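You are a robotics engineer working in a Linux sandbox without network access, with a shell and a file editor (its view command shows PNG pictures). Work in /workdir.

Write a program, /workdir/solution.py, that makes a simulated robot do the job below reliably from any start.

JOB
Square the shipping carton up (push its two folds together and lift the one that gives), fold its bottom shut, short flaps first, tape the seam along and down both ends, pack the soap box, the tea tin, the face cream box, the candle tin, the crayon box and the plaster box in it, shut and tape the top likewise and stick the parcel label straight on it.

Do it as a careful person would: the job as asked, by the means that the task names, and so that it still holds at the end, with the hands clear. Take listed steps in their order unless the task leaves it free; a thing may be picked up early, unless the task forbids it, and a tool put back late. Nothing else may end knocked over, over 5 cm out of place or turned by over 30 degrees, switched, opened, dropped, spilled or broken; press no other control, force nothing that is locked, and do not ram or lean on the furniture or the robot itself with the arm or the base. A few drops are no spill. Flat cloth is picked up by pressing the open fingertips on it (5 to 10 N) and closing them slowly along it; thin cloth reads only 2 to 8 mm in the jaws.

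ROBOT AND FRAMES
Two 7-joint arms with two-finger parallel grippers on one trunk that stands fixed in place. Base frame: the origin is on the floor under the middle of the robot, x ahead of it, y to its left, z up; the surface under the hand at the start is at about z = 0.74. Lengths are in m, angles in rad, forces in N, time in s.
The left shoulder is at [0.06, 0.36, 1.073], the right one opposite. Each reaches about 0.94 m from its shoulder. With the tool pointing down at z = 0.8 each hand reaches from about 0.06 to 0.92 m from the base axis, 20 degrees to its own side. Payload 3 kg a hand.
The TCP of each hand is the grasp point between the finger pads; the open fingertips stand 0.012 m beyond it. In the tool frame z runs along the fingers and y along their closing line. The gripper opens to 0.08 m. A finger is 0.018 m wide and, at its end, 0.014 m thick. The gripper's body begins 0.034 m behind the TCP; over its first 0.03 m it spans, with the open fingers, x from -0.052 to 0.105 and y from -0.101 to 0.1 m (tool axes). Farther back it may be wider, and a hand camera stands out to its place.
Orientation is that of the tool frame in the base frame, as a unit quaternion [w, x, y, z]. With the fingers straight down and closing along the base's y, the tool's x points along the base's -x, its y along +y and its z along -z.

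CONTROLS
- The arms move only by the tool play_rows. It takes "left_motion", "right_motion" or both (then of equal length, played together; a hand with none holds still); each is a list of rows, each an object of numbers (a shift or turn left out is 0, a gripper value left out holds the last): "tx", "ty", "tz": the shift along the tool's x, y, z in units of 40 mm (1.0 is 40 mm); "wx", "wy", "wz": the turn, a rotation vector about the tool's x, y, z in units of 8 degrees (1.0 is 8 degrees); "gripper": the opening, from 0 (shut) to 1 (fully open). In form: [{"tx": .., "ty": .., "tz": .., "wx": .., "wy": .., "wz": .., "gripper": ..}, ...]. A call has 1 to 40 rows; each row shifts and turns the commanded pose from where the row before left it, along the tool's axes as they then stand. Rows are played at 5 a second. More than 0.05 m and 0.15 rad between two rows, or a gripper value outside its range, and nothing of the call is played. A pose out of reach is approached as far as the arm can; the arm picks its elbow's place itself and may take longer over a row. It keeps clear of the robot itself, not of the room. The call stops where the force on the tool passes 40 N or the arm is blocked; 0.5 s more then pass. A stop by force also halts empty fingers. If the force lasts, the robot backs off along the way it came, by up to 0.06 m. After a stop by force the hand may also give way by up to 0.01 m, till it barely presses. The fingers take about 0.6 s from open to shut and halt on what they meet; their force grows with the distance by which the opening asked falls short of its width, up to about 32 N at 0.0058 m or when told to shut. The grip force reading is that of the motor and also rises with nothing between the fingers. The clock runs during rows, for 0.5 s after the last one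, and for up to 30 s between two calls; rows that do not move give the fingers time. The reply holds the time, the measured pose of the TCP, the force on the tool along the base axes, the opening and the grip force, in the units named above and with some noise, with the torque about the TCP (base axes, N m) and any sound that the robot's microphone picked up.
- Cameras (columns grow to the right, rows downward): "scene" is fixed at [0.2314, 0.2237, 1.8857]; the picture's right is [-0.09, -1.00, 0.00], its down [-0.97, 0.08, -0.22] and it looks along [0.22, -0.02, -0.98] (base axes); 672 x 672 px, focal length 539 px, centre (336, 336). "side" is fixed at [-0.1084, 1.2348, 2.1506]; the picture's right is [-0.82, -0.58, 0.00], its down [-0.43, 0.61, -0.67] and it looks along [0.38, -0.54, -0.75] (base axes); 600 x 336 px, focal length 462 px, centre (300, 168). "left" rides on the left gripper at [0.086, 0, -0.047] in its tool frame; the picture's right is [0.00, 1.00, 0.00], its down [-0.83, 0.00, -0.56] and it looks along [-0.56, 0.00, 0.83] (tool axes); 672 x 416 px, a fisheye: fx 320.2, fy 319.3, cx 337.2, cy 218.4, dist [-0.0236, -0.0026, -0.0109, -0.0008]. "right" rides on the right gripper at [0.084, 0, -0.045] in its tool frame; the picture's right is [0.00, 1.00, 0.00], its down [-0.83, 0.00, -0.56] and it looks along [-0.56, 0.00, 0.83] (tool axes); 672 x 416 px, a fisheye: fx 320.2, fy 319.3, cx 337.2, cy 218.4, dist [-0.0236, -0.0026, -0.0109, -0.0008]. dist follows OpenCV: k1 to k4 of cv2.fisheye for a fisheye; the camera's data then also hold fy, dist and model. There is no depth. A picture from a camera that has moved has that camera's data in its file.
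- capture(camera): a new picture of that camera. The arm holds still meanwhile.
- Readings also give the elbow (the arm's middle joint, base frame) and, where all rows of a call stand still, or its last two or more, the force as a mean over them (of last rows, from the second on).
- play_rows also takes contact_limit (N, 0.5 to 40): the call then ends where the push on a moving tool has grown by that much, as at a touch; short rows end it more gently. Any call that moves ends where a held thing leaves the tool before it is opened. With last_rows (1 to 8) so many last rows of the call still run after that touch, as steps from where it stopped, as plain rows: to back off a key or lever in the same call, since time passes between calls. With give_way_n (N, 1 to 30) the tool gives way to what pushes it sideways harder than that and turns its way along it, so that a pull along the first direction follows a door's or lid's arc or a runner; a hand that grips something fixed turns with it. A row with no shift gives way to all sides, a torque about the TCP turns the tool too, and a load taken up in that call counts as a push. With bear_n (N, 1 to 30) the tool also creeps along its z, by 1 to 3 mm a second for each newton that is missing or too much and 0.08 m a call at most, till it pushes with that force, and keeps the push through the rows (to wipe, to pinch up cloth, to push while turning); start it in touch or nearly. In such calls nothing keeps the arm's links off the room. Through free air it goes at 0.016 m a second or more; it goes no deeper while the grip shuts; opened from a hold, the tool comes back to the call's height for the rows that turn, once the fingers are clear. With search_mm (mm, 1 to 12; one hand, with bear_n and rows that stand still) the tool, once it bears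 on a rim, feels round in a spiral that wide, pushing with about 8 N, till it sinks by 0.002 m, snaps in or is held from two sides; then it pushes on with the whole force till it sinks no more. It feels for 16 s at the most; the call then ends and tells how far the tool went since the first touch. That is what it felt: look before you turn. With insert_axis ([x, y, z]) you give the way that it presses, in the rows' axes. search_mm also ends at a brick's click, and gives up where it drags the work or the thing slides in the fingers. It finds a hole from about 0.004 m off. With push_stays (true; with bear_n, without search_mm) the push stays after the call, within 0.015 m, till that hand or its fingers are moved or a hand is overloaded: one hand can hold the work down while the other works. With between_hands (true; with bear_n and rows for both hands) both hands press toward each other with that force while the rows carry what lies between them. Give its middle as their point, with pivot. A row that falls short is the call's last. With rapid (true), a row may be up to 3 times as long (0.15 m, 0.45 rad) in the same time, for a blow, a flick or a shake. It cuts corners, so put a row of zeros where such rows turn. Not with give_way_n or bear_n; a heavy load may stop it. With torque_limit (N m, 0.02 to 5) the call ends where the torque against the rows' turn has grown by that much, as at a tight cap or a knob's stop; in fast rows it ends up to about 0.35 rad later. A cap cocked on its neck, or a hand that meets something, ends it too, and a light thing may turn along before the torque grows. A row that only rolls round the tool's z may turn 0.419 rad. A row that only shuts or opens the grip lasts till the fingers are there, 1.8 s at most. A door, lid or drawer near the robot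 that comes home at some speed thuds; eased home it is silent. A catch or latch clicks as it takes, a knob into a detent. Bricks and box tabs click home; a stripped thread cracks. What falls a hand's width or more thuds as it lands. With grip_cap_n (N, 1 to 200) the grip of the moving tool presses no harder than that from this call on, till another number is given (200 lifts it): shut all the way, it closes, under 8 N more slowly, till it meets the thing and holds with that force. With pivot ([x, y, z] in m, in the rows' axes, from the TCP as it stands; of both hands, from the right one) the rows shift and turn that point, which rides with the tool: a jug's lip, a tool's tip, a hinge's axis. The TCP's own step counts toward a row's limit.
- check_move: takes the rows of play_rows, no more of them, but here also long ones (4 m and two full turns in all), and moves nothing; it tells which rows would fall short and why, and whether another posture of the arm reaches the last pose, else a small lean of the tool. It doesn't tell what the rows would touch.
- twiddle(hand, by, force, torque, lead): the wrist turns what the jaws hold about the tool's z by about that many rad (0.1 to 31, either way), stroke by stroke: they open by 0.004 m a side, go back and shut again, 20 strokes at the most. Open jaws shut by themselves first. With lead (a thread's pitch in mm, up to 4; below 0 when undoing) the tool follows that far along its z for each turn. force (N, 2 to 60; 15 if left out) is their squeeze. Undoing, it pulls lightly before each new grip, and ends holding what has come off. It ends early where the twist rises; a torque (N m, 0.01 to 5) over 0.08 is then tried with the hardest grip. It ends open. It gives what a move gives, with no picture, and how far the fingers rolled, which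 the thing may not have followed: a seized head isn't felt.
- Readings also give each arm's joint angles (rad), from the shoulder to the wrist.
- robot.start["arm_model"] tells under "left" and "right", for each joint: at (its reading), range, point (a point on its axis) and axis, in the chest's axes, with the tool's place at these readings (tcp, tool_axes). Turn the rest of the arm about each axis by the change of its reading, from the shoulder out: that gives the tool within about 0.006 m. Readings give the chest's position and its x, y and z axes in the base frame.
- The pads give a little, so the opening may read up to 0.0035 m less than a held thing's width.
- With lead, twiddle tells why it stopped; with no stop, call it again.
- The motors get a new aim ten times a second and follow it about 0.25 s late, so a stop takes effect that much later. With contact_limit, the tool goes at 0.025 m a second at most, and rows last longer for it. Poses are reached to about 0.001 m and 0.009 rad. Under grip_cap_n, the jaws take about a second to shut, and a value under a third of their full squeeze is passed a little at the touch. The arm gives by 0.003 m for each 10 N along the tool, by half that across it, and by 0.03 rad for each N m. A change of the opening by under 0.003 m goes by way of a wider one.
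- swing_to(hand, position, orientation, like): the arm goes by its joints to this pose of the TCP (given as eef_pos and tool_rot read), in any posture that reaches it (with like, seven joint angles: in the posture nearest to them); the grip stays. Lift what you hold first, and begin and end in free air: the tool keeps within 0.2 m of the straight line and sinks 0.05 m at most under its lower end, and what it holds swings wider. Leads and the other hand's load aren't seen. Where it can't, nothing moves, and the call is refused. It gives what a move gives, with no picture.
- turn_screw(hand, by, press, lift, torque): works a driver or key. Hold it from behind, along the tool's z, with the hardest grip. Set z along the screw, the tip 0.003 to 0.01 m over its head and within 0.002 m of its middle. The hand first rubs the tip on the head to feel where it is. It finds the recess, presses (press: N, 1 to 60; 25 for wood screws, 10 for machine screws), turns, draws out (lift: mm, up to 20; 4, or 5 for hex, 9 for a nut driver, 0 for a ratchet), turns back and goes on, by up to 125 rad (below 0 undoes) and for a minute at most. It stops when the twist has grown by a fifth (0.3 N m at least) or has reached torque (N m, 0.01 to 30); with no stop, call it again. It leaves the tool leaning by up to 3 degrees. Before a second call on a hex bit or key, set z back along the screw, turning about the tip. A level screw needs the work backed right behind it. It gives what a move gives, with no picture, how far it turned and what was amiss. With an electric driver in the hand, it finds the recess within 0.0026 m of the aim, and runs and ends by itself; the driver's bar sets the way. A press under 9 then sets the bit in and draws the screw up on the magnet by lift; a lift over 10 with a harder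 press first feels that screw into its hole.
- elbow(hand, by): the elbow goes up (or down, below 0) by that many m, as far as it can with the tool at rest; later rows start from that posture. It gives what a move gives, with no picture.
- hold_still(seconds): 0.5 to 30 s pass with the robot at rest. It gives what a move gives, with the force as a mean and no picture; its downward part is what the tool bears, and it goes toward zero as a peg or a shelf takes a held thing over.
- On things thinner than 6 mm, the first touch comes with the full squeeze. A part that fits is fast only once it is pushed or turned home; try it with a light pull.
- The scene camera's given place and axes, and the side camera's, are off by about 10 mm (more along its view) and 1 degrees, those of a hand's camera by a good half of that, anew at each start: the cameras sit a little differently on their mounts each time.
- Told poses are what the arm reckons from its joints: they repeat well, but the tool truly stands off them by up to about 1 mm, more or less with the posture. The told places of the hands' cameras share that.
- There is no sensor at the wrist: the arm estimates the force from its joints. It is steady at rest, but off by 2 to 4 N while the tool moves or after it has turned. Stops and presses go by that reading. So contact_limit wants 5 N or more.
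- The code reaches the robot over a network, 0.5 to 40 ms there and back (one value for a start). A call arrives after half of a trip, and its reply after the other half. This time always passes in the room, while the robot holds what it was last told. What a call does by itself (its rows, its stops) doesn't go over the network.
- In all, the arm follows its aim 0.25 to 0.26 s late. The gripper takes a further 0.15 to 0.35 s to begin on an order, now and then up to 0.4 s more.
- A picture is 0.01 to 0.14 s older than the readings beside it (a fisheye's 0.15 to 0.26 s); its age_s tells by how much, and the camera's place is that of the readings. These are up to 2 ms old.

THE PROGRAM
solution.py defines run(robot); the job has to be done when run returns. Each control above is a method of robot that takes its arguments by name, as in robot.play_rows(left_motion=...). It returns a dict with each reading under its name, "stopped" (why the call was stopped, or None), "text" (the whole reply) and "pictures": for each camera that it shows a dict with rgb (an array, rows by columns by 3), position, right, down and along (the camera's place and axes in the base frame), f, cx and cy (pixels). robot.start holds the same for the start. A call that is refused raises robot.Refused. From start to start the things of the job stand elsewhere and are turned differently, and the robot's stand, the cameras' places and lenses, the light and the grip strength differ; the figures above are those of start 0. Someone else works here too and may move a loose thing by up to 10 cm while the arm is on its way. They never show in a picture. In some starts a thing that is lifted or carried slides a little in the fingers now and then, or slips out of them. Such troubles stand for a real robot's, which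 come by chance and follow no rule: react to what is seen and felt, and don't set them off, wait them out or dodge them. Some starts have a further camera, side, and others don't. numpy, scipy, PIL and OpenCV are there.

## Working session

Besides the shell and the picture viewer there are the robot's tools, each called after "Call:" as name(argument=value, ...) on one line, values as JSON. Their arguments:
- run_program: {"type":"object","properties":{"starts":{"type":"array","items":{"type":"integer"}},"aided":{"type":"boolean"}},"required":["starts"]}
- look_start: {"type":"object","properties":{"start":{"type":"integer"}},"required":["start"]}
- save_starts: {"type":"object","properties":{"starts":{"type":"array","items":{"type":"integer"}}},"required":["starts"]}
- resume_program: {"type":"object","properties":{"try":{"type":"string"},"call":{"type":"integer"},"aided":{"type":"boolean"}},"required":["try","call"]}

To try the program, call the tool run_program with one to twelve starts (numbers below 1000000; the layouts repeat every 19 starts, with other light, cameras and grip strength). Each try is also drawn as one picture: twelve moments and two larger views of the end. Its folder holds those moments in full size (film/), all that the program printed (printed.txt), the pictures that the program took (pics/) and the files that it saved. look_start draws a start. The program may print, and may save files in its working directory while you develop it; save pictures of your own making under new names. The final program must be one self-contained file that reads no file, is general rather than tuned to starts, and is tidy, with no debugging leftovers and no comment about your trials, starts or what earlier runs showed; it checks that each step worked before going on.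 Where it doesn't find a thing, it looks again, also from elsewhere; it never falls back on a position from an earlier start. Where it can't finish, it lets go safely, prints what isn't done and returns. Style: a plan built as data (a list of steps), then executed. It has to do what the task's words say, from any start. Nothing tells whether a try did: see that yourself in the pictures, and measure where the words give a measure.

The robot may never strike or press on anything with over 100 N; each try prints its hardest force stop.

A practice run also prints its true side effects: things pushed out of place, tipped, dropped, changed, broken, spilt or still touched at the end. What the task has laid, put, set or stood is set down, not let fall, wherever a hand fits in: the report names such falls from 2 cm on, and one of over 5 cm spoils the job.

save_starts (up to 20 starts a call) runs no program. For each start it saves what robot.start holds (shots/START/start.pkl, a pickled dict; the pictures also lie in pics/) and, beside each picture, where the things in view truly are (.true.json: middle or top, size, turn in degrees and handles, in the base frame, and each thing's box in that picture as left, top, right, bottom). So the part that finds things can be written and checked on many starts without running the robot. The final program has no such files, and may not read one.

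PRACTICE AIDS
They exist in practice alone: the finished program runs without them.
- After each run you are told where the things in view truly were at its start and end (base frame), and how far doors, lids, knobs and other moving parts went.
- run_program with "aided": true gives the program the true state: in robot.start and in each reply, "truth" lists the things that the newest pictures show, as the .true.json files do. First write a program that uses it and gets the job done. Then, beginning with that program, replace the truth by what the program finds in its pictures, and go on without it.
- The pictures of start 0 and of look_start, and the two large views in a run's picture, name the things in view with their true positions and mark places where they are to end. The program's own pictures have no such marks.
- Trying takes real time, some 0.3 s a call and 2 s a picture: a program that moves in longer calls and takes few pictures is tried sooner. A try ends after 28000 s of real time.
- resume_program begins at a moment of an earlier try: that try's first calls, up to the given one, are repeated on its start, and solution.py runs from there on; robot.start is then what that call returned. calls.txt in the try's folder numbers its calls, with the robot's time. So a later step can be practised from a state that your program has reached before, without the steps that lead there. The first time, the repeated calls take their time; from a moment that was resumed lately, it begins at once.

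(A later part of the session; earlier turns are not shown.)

```bash
/workdir/dev/last
```

```text
00:54:37
/workdir/runs/011_start13
start t=38.6 | bbf=0 btf=0 bw=73.9 lbf=0 ltf=0 lw=106.1 rbf=0 | ([0.55, 0.198, 0.746], -90.0, 1) | FL=[ 1.9  2.8 -4.4] FR=[ 0.8 -3.4 -2.5]
[0.         0.0441606  0.16327958]
a t=40.1 | bbf=0 btf=0 bw=59.7 ftf=0.1 lbf=0 ltf=0 lw=120.3 rbf=0 | ([0.551, 0.2, 0.749], -90.0, 4) | FL=[ 1.7  5.2 -3.2] FR=[ 0.9 -8.4  3.9]
left off t=41.2 | bbf=0 btf=0 bw=66 ftf=0.1 lbf=0 ltf=0 lw=114 rbf=0 | ([0.55, 0.235, 0.761], -90.0, 9) | FL=[ 2.2 -0.6 -4.1] FR=[ 1.4 -1.8  0. ]
arc 130 t=44.3 | bbf=0 btf=0 bw=76.2 fbf=0.1 ftf=0.1 ltf=0 lw=103.8 rbf=0 | ([0.549, 0.272, 0.742], -90.0, 0) | FL=[ 0.2 -1.5 -1.7] FR=[ 1.4  0.7 -2. ]
arc 145 t=45.4 | bbf=0 btf=0 bw=59.3 fbf=0.1 ftf=0.1 ltf=0 lw=120.7 rbf=0 | ([0.549, 0.276, 0.742], -90.0, 0) | FL=[ 3.2 -1.1 -2.6] FR=[1.6 0.6 0.4]
arc 160 t=46.6 | bbf=0 btf=0 bw=45 fbf=0.1 ftf=0.1 ltf=0 lw=135 rbf=0 | ([0.551, 0.283, 0.742], -90.0, 0) | FL=[ 1.3 -1.5 -2.4] FR=[ 0.4 -6.6 19.2]
STOP stopped in row 3 (right hand): the force on the tool passed its limit at 43 N (the readings are from after the stop); the commanded pose is now the measured one
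arc 168 t=47.7 | bbf=0 btf=0 bw=45 fbf=0.1 ftf=0.1 ltf=0 lw=135 rbf=0 | ([0.551, 0.288, 0.742], -90.0, 0) | FL=[ 1.8 -1.1 -1.8] FR=[-0.1  0.  -0.2]
STOP stopped in row 3 (right hand): the force on the tool passed its limit at 41 N (the readings are from after the stop); the commanded pose is now the measured one
arc 168 t=48.7 | bbf=0 btf=0 bw=45 fbf=0.1 ftf=0.1 ltf=0 lw=135 rbf=0 | ([0.552, 0.29, 0.742], -90.0, 0) | FL=[ 2.2 -0.8 -2.5] FR=[0.6 0.6 1.1]
arc 160 t=49.8 | bbf=0 btf=0 bw=45 fbf=0.1 ftf=0.1 ltf=0 lw=135 rbf=0 | ([0.552, 0.29, 0.742], -90.0, 0) | FL=[ 2.2 -2.7 -2.2] FR=[ 5.5 -4.9 37.7]
arc 150 t=51.0 | bbf=0 btf=0 bw=45 fbf=0.1 ftf=0.1 ltf=0 lw=135 rbf=0 | ([0.546, 0.281, 0.742], -90.0, 0) | FL=[ 2.2 -1.6 -1.8] FR=[ 1.   2.3 -0.1]
arc 140 t=52.1 | bbf=0 btf=0 bw=53.3 fbf=0.1 ftf=0.1 ltf=0 lw=126.7 rbf=0 | ([0.546, 0.28, 0.742], -90.0, 0) | FL=[ 1.3 -2.7 -3.1] FR=[ 1.6  1.1 -3.1]
arc 130 t=53.2 | bbf=0 btf=0 bw=62.7 fbf=0.1 ftf=0.1 ltf=0 lw=117.3 rbf=0 | ([0.546, 0.28, 0.742], -90.0, 0) | FL=[ 1.5 -0.5 -2.9] FR=[ 1.7  1.1 -3.4]
arc 120 t=54.3 | bbf=0 btf=0 bw=71.7 fbf=0.1 ftf=0.1 ltf=0 lw=108.3 rbf=0 | ([0.546, 0.28, 0.742], -90.0, 0) | FL=[ 1.7 -0.5 -2.9] FR=[ 2.1  2.1 -3.4]
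arc 110 t=55.6 | bbf=0 btf=0 bw=81 fbf=0.1 ftf=0.1 ltf=0 lw=99 rbf=0 | ([0.546, 0.28, 0.742], -90.0, 0) | FL=[ 1.6 -2.  -2.1] FR=[ 0.6  0.2 -2.4]
arc 100 t=56.7 | bbf=0 btf=0 bw=90.2 fbf=0.1 ftf=0.1 ltf=0 lw=89.8 rbf=0 | ([0.546, 0.28, 0.742], -90.0, 0) | FL=[ 2.5 -1.7 -1.1] FR=[ 1.4 -0.2 -2.4]
arc 90 t=57.9 | bbf=0 btf=0 bw=99.3 fbf=0.1 ftf=0.2 lw=80.7 rbf=0 | ([0.546, 0.28, 0.742], -90.0, 0) | FL=[ 1.3 -1.7 -2. ] FR=[ 1.3  0.8 -0.9]
free t=58.8 | bbf=0 btf=0 bw=99.4 lbf=0 ltf=0 lw=80.6 rbf=0 | ([0.546, 0.28, 0.742], -90.0, 0) | FL=[ 1.3 -1.1 -1.1] FR=[ 0.6  1.  -3.9]
free t=61.3 | bbf=0 btf=0 bw=99.4 lbf=0 ltf=0 lw=80.6 rbf=0 | ([0.546, 0.28, 0.742], -90.0, 0) | FL=[ 3.3 -1.1 -2.1] FR=[ 1.2  0.4 -3.7]
free t=63.8 | bbf=0 btf=0 bw=99.4 lbf=0 ltf=0 lw=80.6 rbf=0 | ([0.546, 0.28, 0.742], -90.0, 0) | FL=[ 2.7 -0.7 -2.8] FR=[ 1.2  0.4 -3.9]
```

```bash
cd /workdir && ls dev runs && cat dev/lib0.py
```

```text
dev:
cam.py
e1.py
e2.py
e3.py
e4.py
e5.py
e6.py
last
lib0.py
mont.py

runs:
002_start6
003_start6
004_start6
005_start0
005_start1
005_start12
005_start17
005_start18
005_start2
006_start13
007_start13
008_start13
009_start13
010_start13
011_start13
import math
import time
import cv2
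import numpy as np
from scipy.spatial.transform import Rotation as Rot

TABLE = 0.74
X, Y, Z = np.eye(3)
HANDS = ("left", "right")
A = lambda *v: np.array(v, float)
rad = math.radians

def unit(v):
    v = np.asarray(v, float)
    return v / np.linalg.norm(v)

def turn(axis, deg):
    return Rot.from_rotvec(unit(axis) * rad(deg)).as_matrix()

def frame(z, x):
    z = unit(z); x = unit(np.asarray(x, float) - z * np.dot(x, z))
    return np.column_stack([x, np.cross(z, x), z])

def pose(p, R=np.eye(3)):
    T = np.eye(4); T[:3, :3] = R; T[:3, 3] = p
    return T

inv = np.linalg.inv
DOWN = frame(-Z, -X)

def between(a, b, s):
    w = Rot.from_matrix(a[:3, :3].T @ b[:3, :3]).as_rotvec()
    return pose(a[:3, 3] + s * (b[:3, 3] - a[:3, 3]), a[:3, :3] @ Rot.from_rotvec(w * s).as_matrix())

def gap(a, b):
    return np.linalg.norm(a[:3, 3] - b[:3, 3]), Rot.from_matrix(a[:3, :3].T @ b[:3, :3]).magnitude()

def row(a, b):
    d = inv(a) @ b
    v = np.r_[d[:3, 3] / 0.04, Rot.from_matrix(d[:3, :3]).as_rotvec() / rad(8)]
    return dict(zip(("tx", "ty", "tz", "wx", "wy", "wz"), map(float, v)))

class Rig:
    def __init__(self, robot):
        self.robot = robot
        self.last = robot.start
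        self.aim = {h: self.at(h) for h in HANDS}
    def at(self, h):
        w, x, y, z = self.last[h + "_tool_rot"]
        return pose(self.last[h + "_eef_pos"], Rot.from_quat([x, y, z, w]).as_matrix())
    def force(self, h):
        return np.array(self.last[h + "_force"])
    def joints(self, h):
        return np.array(self.last[h + "_joint angles"])
    def move(self, left=None, right=None, speed=0.2, spin=0.65, grip=None, **kw):
        ways = {h: ([w] if isinstance(w, np.ndarray) else list(w)) for h, w in (("left", left), ("right", right)) if w is not None}
        n = max(len(w) for w in ways.values())
        cur = {h: self.aim[h] for h in ways}
        steps = []
        for i in range(n):
            nxt = {h: w[min(i, len(w) - 1)] for h, w in ways.items()}
            k = max(1, max(math.ceil(max(gap(cur[h], nxt[h])[0] / (speed * .2), gap(cur[h], nxt[h])[1] / (spin * .2)) - 1e-6) for h in ways))
            steps += [{h: between(cur[h], nxt[h], (j + 1) / k) for h in ways} for j in range(k)]
            cur = nxt
        for i in range(0, len(steps), 40):
            rows = {h: [] for h in ways}
            for s in steps[i:i + 40]:
                for h in ways:
                    r = row(self.aim[h], s[h])
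                    if grip is not None and h in grip: r["gripper"] = grip[h] / 0.08
                    rows[h].append(r); self.aim[h] = s[h]
            self.last = self.robot.play_rows(**{h + "_motion": r for h, r in rows.items()}, **kw)
            if self.last["stopped"]:
                print("STOP", self.last["stopped"])
                for h in ways: self.aim[h] = self.at(h)
                return False
        return True
    def grip(self, h, w, **kw):
        self.last = self.robot.play_rows(**{h + "_motion": [{"gripper": w / .08}]}, **kw)
        return self.last[h + "_opening"]
    def swing(self, h, T, like=None):
        x, y, z, w = Rot.from_matrix(T[:3, :3]).as_quat()
        kw = {} if like is None else {"like": [float(v) for v in like]}
        self.last = self.robot.swing_to(hand=h, position=T[:3, 3].tolist(), orientation=[w, x, y, z], **kw)
        self.aim[h] = self.at(h)
    def still(self, s=0.5):
        self.last = self.robot.hold_still(seconds=s)
    def shot(self, cam):
        r = self.robot.capture(camera=cam)
        self.last = dict(self.last, truth=r.get("truth"))
        return r["pictures"][cam]
    def say(self, tag=""):
        for h in HANDS:
            g = gap(self.at(h), self.aim[h])
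            print(f"{tag} t={self.last['t']:.1f} {h[0]} p={np.round(self.at(h)[:3,3],4)} err={g[0]*1000:.1f}mm/{math.degrees(g[1]):.1f} F={np.round(self.force(h),1)} op={self.last[h+'_opening']} q={np.round(self.joints(h),2)}")

CAM = pose([0.085, 0, -0.046], np.column_stack([[0, 1, 0], [-0.829, 0, -0.559], [-0.559, 0, 0.829]]))
def look_pose(eye, target, down):
    z = unit(np.asarray(target, float) - eye)
    d = unit(np.asarray(down, float) - z * np.dot(down, z))
    T = pose(eye, np.column_stack([np.cross(d, z), d, z])) @ inv(CAM)
    return pose(T[:3, 3], Rot.from_matrix(T[:3, :3]).as_matrix())

def truth(g, tag='', full=False):
    T = {e['name'].replace('shipping carton', 'C'): e for e in g.last.get('truth') or []}
    s = ' '.join(f"{''.join(w[0] for w in n.split()[1:])}={e['now']:g}" for n, e in sorted(T.items()) if 'now' in e)
    c = T.get('C') or T.get('C inside')
    c = c and (c.get('centre', c.get('top')), c['yaw'], c.get('tilt'))
    print(f"{tag} t={g.last['t']:.1f} | {s} | {c} | FL={np.round(g.force('left'),1)} FR={np.round(g.force('right'),1)}", *[l for l in g.last['text'].split('\n') if 'sound' in l or 'heard' in l])
    return T
np.set_printoptions(suppress=True, linewidth=200)
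import builtins
def print(*a, **k):
    with open('log.txt', 'a') as f: builtins.print(*a, file=f, **k)

def flat_pose(g):
    T = {e['name']: e for e in g.last['truth']}
    c = T['shipping carton inside']; e = turn(Z, c['yaw']) @ X
    if 'shipping carton' in T: C = A(*T['shipping carton']['centre'][:2], TABLE)
    else: C = A(*c['top'][:2], TABLE) + np.cross(Z, e) * 0.0445
    if 'shipping carton back wall' in T: e = unit(A(*T['shipping carton back wall']['pivot'][:2], TABLE) - C)
    return C, e

def wall(g):
    T = {e['name'][16:]: e for e in g.last['truth']}
    for n in ('left wall', 'right wall'):
        if n in T: return T[n]['now']
    return 180 - T['back wall']['now']
def shift(T, v): return pose(v) @ T
```

```bash
cd /workdir && cat dev/e5.py && echo ------------- && cat dev/e6.py && echo ------------ && cat dev/cam.py && cat dev/mont.py && cat dev/last && nproc && free -g
```

```text
def run(robot):
    g = Rig(robot)
    ll, lh, rl, rh = 10, .0035, 0, 0.003
    C, e = flat_pose(g); n = np.cross(Z, e)
    def PL(s, h, ll=10): return pose(C + e * s + Z * h, turn(n, -ll) @ frame(-Z, -e)) @ pose([0.009, 0, -0.012])
    def PR(s, h, rl=-5): return pose(C + e * s + Z * h, turn(n, rl) @ frame(-Z, -e)) @ pose([-0.009, 0, -0.012])
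    g.move(left=PL(-0.128, 0.06), right=PR(0.298, 0.06), grip={'left': 0.03, 'right': 0.03})
    g.move(left=PL(-0.128, lh), right=PR(0.298, rh), speed=0.1); g.say()
    f0 = g.force('left') - g.force('right')
    def sq(): return -(g.force('left') - g.force('right') - f0) @ e / 2
    def rep(tag):
        T = truth(g, f"{tag} sq={sq():.1f}")
        return T['C left wall']['now'] if 'C left wall' in T else 180 - T['C back wall']['now']
    g.move(left=PL(-0.116, lh), right=PR(0.286, rh), speed=0.02); rep('touch')
    g.move(left=PL(-0.111, lh), right=PR(0.281, rh + 0.02), speed=0.02); a = rep('lift')
    def arc(a, x=0): return PR(0.12 + 0.17 * math.cos(rad(a)) + 0.0035 * math.sin(rad(a)) + x, 0.0095 + 0.17 * (math.sin(rad(a)) - math.sin(rad(2))), -np.interp(a, [0, 40], [5, 17])) @ pose([0, 0, 0.007])
    prev = 9
    for a, x in ((20, -.007), (30, -.004), (40, 0), (50, .002), (60, .002), (60, .006), (55, .008), (50, .008), (45, .008), (40, .008), (35, .008), (30, .008), (25, .008), (40, .002), (60, .002), (70, .002), (75, .002), (80, .002), (85, .002), (90, .002)):
        g.move(right=[arc(b, x) for b in np.linspace(prev, a, 4)[1:]], speed=0.08); prev = a
        rep(f'arc {a} {x}')
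        if sq() > 22: break
    g.shot('scene'); g.shot('side')
-------------
def run(robot):
    g = Rig(robot); truth(g, 'start')
    C, e = flat_pose(g); e = -Y; n = np.cross(Z, e)
    a0 = wall(g)
    H = C + e * 0.12 + Z * 0.0035
    edge = (g.at('right') @ A(.009, 0, .012, 1))[:3]
    v = edge - H; v -= n * (v @ n); print(v)
    R = g.aim['right'][:3, :3]
    def arc(a, d): return pose(H + turn(n, a0 - a) @ (v - unit(v) * d), turn(n, min(12, (a - a0) * .3)) @ R) @ pose([-.009, 0, -.012])
    L0 = g.aim['left']
    g.move(right=[arc(a0 + 4, .008), arc(a0 + 12, .010)], left=[shift(L0, -e * .003), shift(L0, -e * .02)], speed=.04); truth(g, 'a')
    g.move(left=shift(L0, -e * .05 + Z * .1)); truth(g, 'left off')
    g.move(left=shift(L0, -e * .25 + Z * .25))
    prev = a0 + 12
    for a in (130, 145, 160, 168, 168, 160, 150, 140, 130, 120, 110, 100, 90):
        g.move(right=[arc(b, .010) for b in np.linspace(prev, a, 4)[1:]], speed=0.08); prev = a
        truth(g, f'arc {a:.0f}')
    g.move(right=shift(g.aim['right'], Z * 0.05 + e * .03)); truth(g, 'free')
    for i in range(2): g.still(2); truth(g, 'free')
------------
import json, numpy as np, cv2
from PIL import Image
def load(f):
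    c=json.load(open(f.replace('.png','.json')))
    c={k:(np.array(v) if isinstance(v,list) else v) for k,v in c.items()}
    c['rgb']=np.asarray(Image.open(f).convert('RGB')); return c
def project(c,P):
    d=(np.asarray(P,float)-c['position'])@np.column_stack([c['right'],c['down'],c['along']])
    if c.get('model')=='fisheye':
        r=np.hypot(d[...,0],d[...,1])+1e-12; t=np.arctan2(r,d[...,2]); k=c['dist']; t2=t*t
        s=t*(1+t2*(k[0]+t2*(k[1]+t2*(k[2]+t2*k[3]))))/r
        s=np.where(t<1.3,s,1e5)
    else: s=np.where(d[...,2]>0,1/d[...,2],1e5)
    return np.stack([c['cx']+c['f']*s*d[...,0],c['cy']+c.get('fy',c['f'])*s*d[...,1]],-1)
def ray(c,uv):
    uv=np.asarray(uv,float); x=(uv[...,0]-c['cx'])/c['f']; y=(uv[...,1]-c['cy'])/c.get('fy',c['f'])
    if c.get('model')=='fisheye':
        rd=np.hypot(x,y)+1e-12; t=rd.copy(); k=c['dist']
        for _ in range(20): t2=t*t; t=rd/(1+t2*(k[0]+t2*(k[1]+t2*(k[2]+t2*k[3]))))
        d=np.stack([np.sin(t)*x/rd,np.sin(t)*y/rd,np.cos(t)],-1)
    else: d=np.stack([x,y,np.ones_like(x)],-1)
    d=d@np.array([c['right'],c['down'],c['along']]); return d/np.linalg.norm(d,axis=-1,keepdims=True)
def onz(c,uv,z):
    d=ray(c,uv); return c['position']+d*((z-c['position'][2])/d[...,2])[...,None]
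def tri(cs,uvs):
    M=np.zeros((3,3));b=np.zeros(3)
    for c,uv in zip(cs,uvs):
        d=ray(c,uv);P=np.eye(3)-np.outer(d,d);M+=P;b+=P@c['position']
    return np.linalg.solve(M,b)
def plane(c,o,eu,ev,ur,vr,res,grid=0.01,gam=0.6):
    """picture of plane o+u*eu+v*ev; u to the right, v up"""
    us=np.arange(ur[0],ur[1],res);vs=np.arange(vr[1],vr[0],-res)
    P=np.asarray(o,float)+us[None,:,None]*np.asarray(eu,float)+vs[:,None,None]*np.asarray(ev,float)
    m=project(c,P).astype('f4'); im=cv2.remap(c['rgb'],m[...,0],m[...,1],cv2.INTER_CUBIC)
    im=(255*(im/255.)**gam).astype('uint8').copy()
    if grid:
        for u in np.arange(np.ceil(ur[0]/grid-1e-6)*grid,ur[1],grid):
            i=int(round((u-ur[0])/res)); cv2.putText(im,f'{u*1000:.0f}',(i-10,10),0,0.33,(255,255,0),1)
            for v in np.arange(np.ceil(vr[0]/grid-1e-6)*grid,vr[1],grid):
                j=int(round((vr[1]-v)/res)); cv2.drawMarker(im,(i,j),(255,0,0),0,3)
        for v in np.arange(np.ceil(vr[0]/grid-1e-6)*grid,vr[1],grid):
            cv2.putText(im,f'{v*1000:.0f}',(0,int(round((vr[1]-v)/res))+3),0,0.33,(255,255,0),1)
    return im
def top(c,z,xr,yr,res,**k): return plane(c,(0,0,z),(1,0,0),(0,1,0),xr,yr,res,**k)
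def save(n,ims,axis=0):
    if isinstance(ims,list):
        s=max(i.shape[1-axis] for i in ims)
        ims=np.concatenate([np.pad(i,[(0,s-i.shape[0] if axis==1 else 0),(0,s-i.shape[1] if axis==0 else 0),(0,0)]) for i in ims],axis)
    Image.fromarray(ims).save(f'/workdir/pics/{n}.png')
#!/usr/bin/env python3
"""mont.py out cols scale gamma files..."""
import sys, numpy as np
from PIL import Image, ImageDraw
out,cols,sc,gam=sys.argv[1],int(sys.argv[2]),float(sys.argv[3]),float(sys.argv[4])
ims=[]
for f in sys.argv[5:]:
    crop=None
    if ':' in f: f,c=f.split(':'); crop=tuple(map(int,c.split(',')))
    im=Image.open(f).convert('RGB')
    if crop: im=im.crop(crop)
    im=im.resize((int(im.width*sc),int(im.height*sc)),Image.LANCZOS)
    im=Image.fromarray((255*(np.asarray(im)/255.)**gam).astype('uint8'))
    ImageDraw.Draw(im).text((3,3),f.split('/')[-1],fill=(255,255,0)); ims.append(im)
w=max(i.width for i in ims);h=max(i.height for i in ims)
W=Image.new('RGB',(w*min(cols,len(ims)),h*((len(ims)+cols-1)//cols)))
for i,im in enumerate(ims): W.paste(im,(w*(i%cols),h*(i//cols)))
W.save('/workdir/pics/'+out+'.png')
#!/bin/bash
d=$(ls -d /workdir/runs/* | tail -1); date +%T; echo $d; cut -c1-${1:-220} $d/log.txt
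2
               total        used        free      shared  buff/cache   available
Mem:               3           0           3           0           0           3
Swap:              0           0           0
```

View /workdir/start0/pics/000_scene.png

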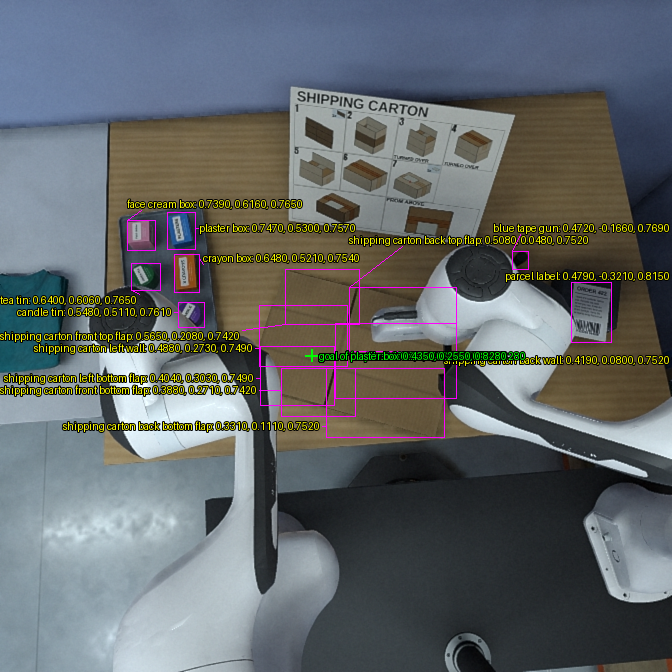

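```bash
cd /workdir && ls pics runs/011_start13 runs/011_start13/film runs/011_start13/pics; cat runs/011_start13/calls.txt | tail -30; cat runs/011_start13/log.txt | cut -c1-220
```

```text
pics:
a.png
b.png
m0.png
m12.png
m18.png
m6.png

runs/011_start13:
calls.txt
film
film.png
log.txt
printed.txt
solution.py

runs/011_start13/film:
00_37s.png
01_37s.png
02_43s.png
03_43s.png
04_49s.png
05_49s.png
06_54s.png
07_54s.png
08_61s.png
09_61s.png
10_64s.png
11_64s.png
18 26.5 s play_rows
19 27.6 s play_rows
20 28.8 s play_rows
21 29.9 s play_rows
22 31.0 s play_rows
23 32.4 s play_rows
24 34.1 s play_rows
25 35.2 s play_rows
26 36.3 s play_rows
27 37.5 s play_rows
28 38.6 s play_rows
29 40.1 s play_rows
30 41.2 s play_rows
31 43.2 s play_rows
32 44.3 s play_rows
33 45.4 s play_rows
34 46.6 s play_rows
35 47.7 s play_rows
36 48.7 s play_rows
37 49.8 s play_rows
38 51.0 s play_rows
39 52.1 s play_rows
40 53.2 s play_rows
41 54.3 s play_rows
42 55.6 s play_rows
43 56.7 s play_rows
44 57.9 s play_rows
45 58.8 s play_rows
46 61.3 s hold_still
47 63.8 s hold_still
start t=38.6 | bbf=0 btf=0 bw=73.9 lbf=0 ltf=0 lw=106.1 rbf=0 | ([0.55, 0.198, 0.746], -90.0, 1) | FL=[ 1.9  2.8 -4.4] FR=[ 0.8 -3.4 -2.5]
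[0.         0.0441606  0.16327958]
a t=40.1 | bbf=0 btf=0 bw=59.7 ftf=0.1 lbf=0 ltf=0 lw=120.3 rbf=0 | ([0.551, 0.2, 0.749], -90.0, 4) | FL=[ 1.7  5.2 -3.2] FR=[ 0.9 -8.4  3.9]
left off t=41.2 | bbf=0 btf=0 bw=66 ftf=0.1 lbf=0 ltf=0 lw=114 rbf=0 | ([0.55, 0.235, 0.761], -90.0, 9) | FL=[ 2.2 -0.6 -4.1] FR=[ 1.4 -1.8  0. ]
arc 130 t=44.3 | bbf=0 btf=0 bw=76.2 fbf=0.1 ftf=0.1 ltf=0 lw=103.8 rbf=0 | ([0.549, 0.272, 0.742], -90.0, 0) | FL=[ 0.2 -1.5 -1.7] FR=[ 1.4  0.7 -2. ]
arc 145 t=45.4 | bbf=0 btf=0 bw=59.3 fbf=0.1 ftf=0.1 ltf=0 lw=120.7 rbf=0 | ([0.549, 0.276, 0.742], -90.0, 0) | FL=[ 3.2 -1.1 -2.6] FR=[1.6 0.6 0.4]
arc 160 t=46.6 | bbf=0 btf=0 bw=45 fbf=0.1 ftf=0.1 ltf=0 lw=135 rbf=0 | ([0.551, 0.283, 0.742], -90.0, 0) | FL=[ 1.3 -1.5 -2.4] FR=[ 0.4 -6.6 19.2]
STOP stopped in row 3 (right hand): the force on the tool passed its limit at 43 N (the readings are from after the stop); the commanded pose is now the measured one
arc 168 t=47.7 | bbf=0 btf=0 bw=45 fbf=0.1 ftf=0.1 ltf=0 lw=135 rbf=0 | ([0.551, 0.288, 0.742], -90.0, 0) | FL=[ 1.8 -1.1 -1.8] FR=[-0.1  0.  -0.2]
STOP stopped in row 3 (right hand): the force on the tool passed its limit at 41 N (the readings are from after the stop); the commanded pose is now the measured one
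arc 168 t=48.7 | bbf=0 btf=0 bw=45 fbf=0.1 ftf=0.1 ltf=0 lw=135 rbf=0 | ([0.552, 0.29, 0.742], -90.0, 0) | FL=[ 2.2 -0.8 -2.5] FR=[0.6 0.6 1.1]
arc 160 t=49.8 | bbf=0 btf=0 bw=45 fbf=0.1 ftf=0.1 ltf=0 lw=135 rbf=0 | ([0.552, 0.29, 0.742], -90.0, 0) | FL=[ 2.2 -2.7 -2.2] FR=[ 5.5 -4.9 37.7]
arc 150 t=51.0 | bbf=0 btf=0 bw=45 fbf=0.1 ftf=0.1 ltf=0 lw=135 rbf=0 | ([0.546, 0.281, 0.742], -90.0, 0) | FL=[ 2.2 -1.6 -1.8] FR=[ 1.   2.3 -0.1]
arc 140 t=52.1 | bbf=0 btf=0 bw=53.3 fbf=0.1 ftf=0.1 ltf=0 lw=126.7 rbf=0 | ([0.546, 0.28, 0.742], -90.0, 0) | FL=[ 1.3 -2.7 -3.1] FR=[ 1.6  1.1 -3.1]
arc 130 t=53.2 | bbf=0 btf=0 bw=62.7 fbf=0.1 ftf=0.1 ltf=0 lw=117.3 rbf=0 | ([0.546, 0.28, 0.742], -90.0, 0) | FL=[ 1.5 -0.5 -2.9] FR=[ 1.7  1.1 -3.4]
arc 120 t=54.3 | bbf=0 btf=0 bw=71.7 fbf=0.1 ftf=0.1 ltf=0 lw=108.3 rbf=0 | ([0.546, 0.28, 0.742], -90.0, 0) | FL=[ 1.7 -0.5 -2.9] FR=[ 2.1  2.1 -3.4]
arc 110 t=55.6 | bbf=0 btf=0 bw=81 fbf=0.1 ftf=0.1 ltf=0 lw=99 rbf=0 | ([0.546, 0.28, 0.742], -90.0, 0) | FL=[ 1.6 -2.  -2.1] FR=[ 0.6  0.2 -2.4]
arc 100 t=56.7 | bbf=0 btf=0 bw=90.2 fbf=0.1 ftf=0.1 ltf=0 lw=89.8 rbf=0 | ([0.546, 0.28, 0.742], -90.0, 0) | FL=[ 2.5 -1.7 -1.1] FR=[ 1.4 -0.2 -2.4]
arc 90 t=57.9 | bbf=0 btf=0 bw=99.3 fbf=0.1 ftf=0.2 lw=80.7 rbf=0 | ([0.546, 0.28, 0.742], -90.0, 0) | FL=[ 1.3 -1.7 -2. ] FR=[ 1.3  0.8 -0.9]
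free t=58.8 | bbf=0 btf=0 bw=99.4 lbf=0 ltf=0 lw=80.6 rbf=0 | ([0.546, 0.28, 0.742], -90.0, 0) | FL=[ 1.3 -1.1 -1.1] FR=[ 0.6  1.  -3.9]
free t=61.3 | bbf=0 btf=0 bw=99.4 lbf=0 ltf=0 lw=80.6 rbf=0 | ([0.546, 0.28, 0.742], -90.0, 0) | FL=[ 3.3 -1.1 -2.1] FR=[ 1.2  0.4 -3.7]
free t=63.8 | bbf=0 btf=0 bw=99.4 lbf=0 ltf=0 lw=80.6 rbf=0 | ([0.546, 0.28, 0.742], -90.0, 0) | FL=[ 2.7 -0.7 -2.8] FR=[ 1.2  0.4 -3.9]ls: cannot access 'runs/011_start13/pics': No such file or directory
```

```bash
cd /workdir && ls runs/005_start0 runs/005_start0/pics && python3 dev/mont.py a 2 1 0.8 runs/011_start13/film/11_64s.png runs/011_start13/film/10_64s.png && cat dev/e4.py
```

```text
runs/005_start0:
calls.txt
film
film.png
pics
printed.txt
solution.py
survey.pkl

runs/005_start0/pics:
000_left.json
000_left.png
000_right.json
000_right.png
000_scene.json
000_scene.png
000_side.json
000_side.png
003_left.json
003_left.png
004_right.json
004_right.png
008_left.json
008_left.png
009_right.json
009_right.png
012_left.json
012_left.png
013_right.json
013_right.png
017_left.json
017_left.png
018_right.json
018_right.png
021_left.json
021_left.png
022_right.json
022_right.png
import pickle
def run(robot):
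    g = Rig(robot)
    def P(x, y, z, yaw=0, pitch=0): return pose([x, y, z], turn(Z, yaw) @ turn(Y, pitch) @ DOWN)
    views = [(P(.42, .42, 1.12), P(.42, -.18, 1.12)), (P(.5, .28, 1.05, 45), P(.5, -.32, 1.05, 50)),
             (P(.6, .45, 1.04, 0, 25), P(.6, -.2, 1.04, 0, 25)), (P(.5, .55, 1.05, -50), P(.5, -.02, 1.05, -45)),
             (P(.45, .6, 1.05, 0), P(.52, .08, 1.08, 0, 20))]
    T = {}; out = []
    for l, r in views:
        g.move(left=l, right=r); print(list(g.last['pictures']), len(g.last.get('truth') or []))
        g.still(); g.say()
        for h in HANDS:
            c = g.shot(h); c['hand'] = h; c['tool'] = g.at(h); out.append(c)
            for e in g.last['truth']: T[e['name']] = e
    pickle.dump((out, T), open('survey.pkl', 'wb'))
```

View /workdir/pics/a.png

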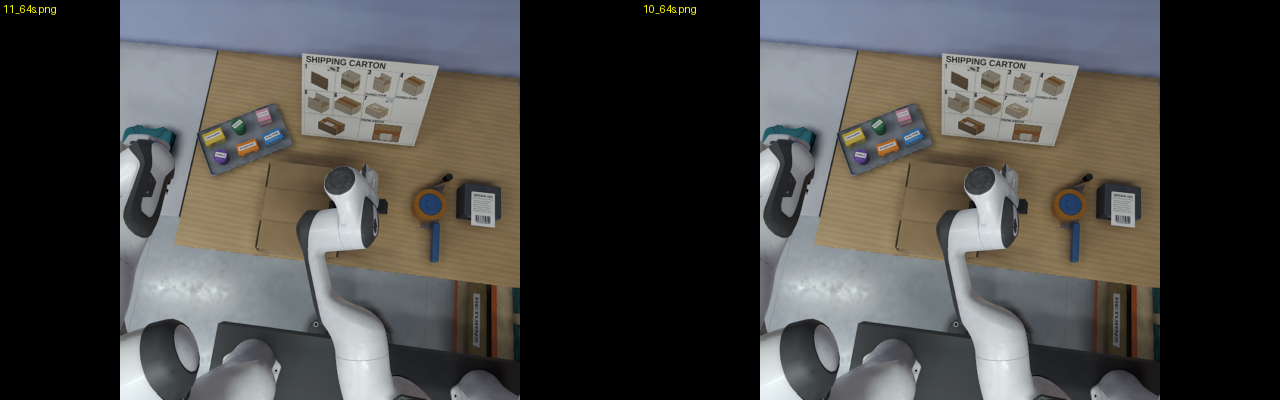

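```bash
cd /workdir && python3 dev/mont.py a 2 1.2 0.8 runs/005_start0/pics/022_right.png runs/005_start0/pics/013_right.png runs/005_start0/pics/004_right.png runs/005_start0/pics/003_left.png
```

```text
(no output)
```

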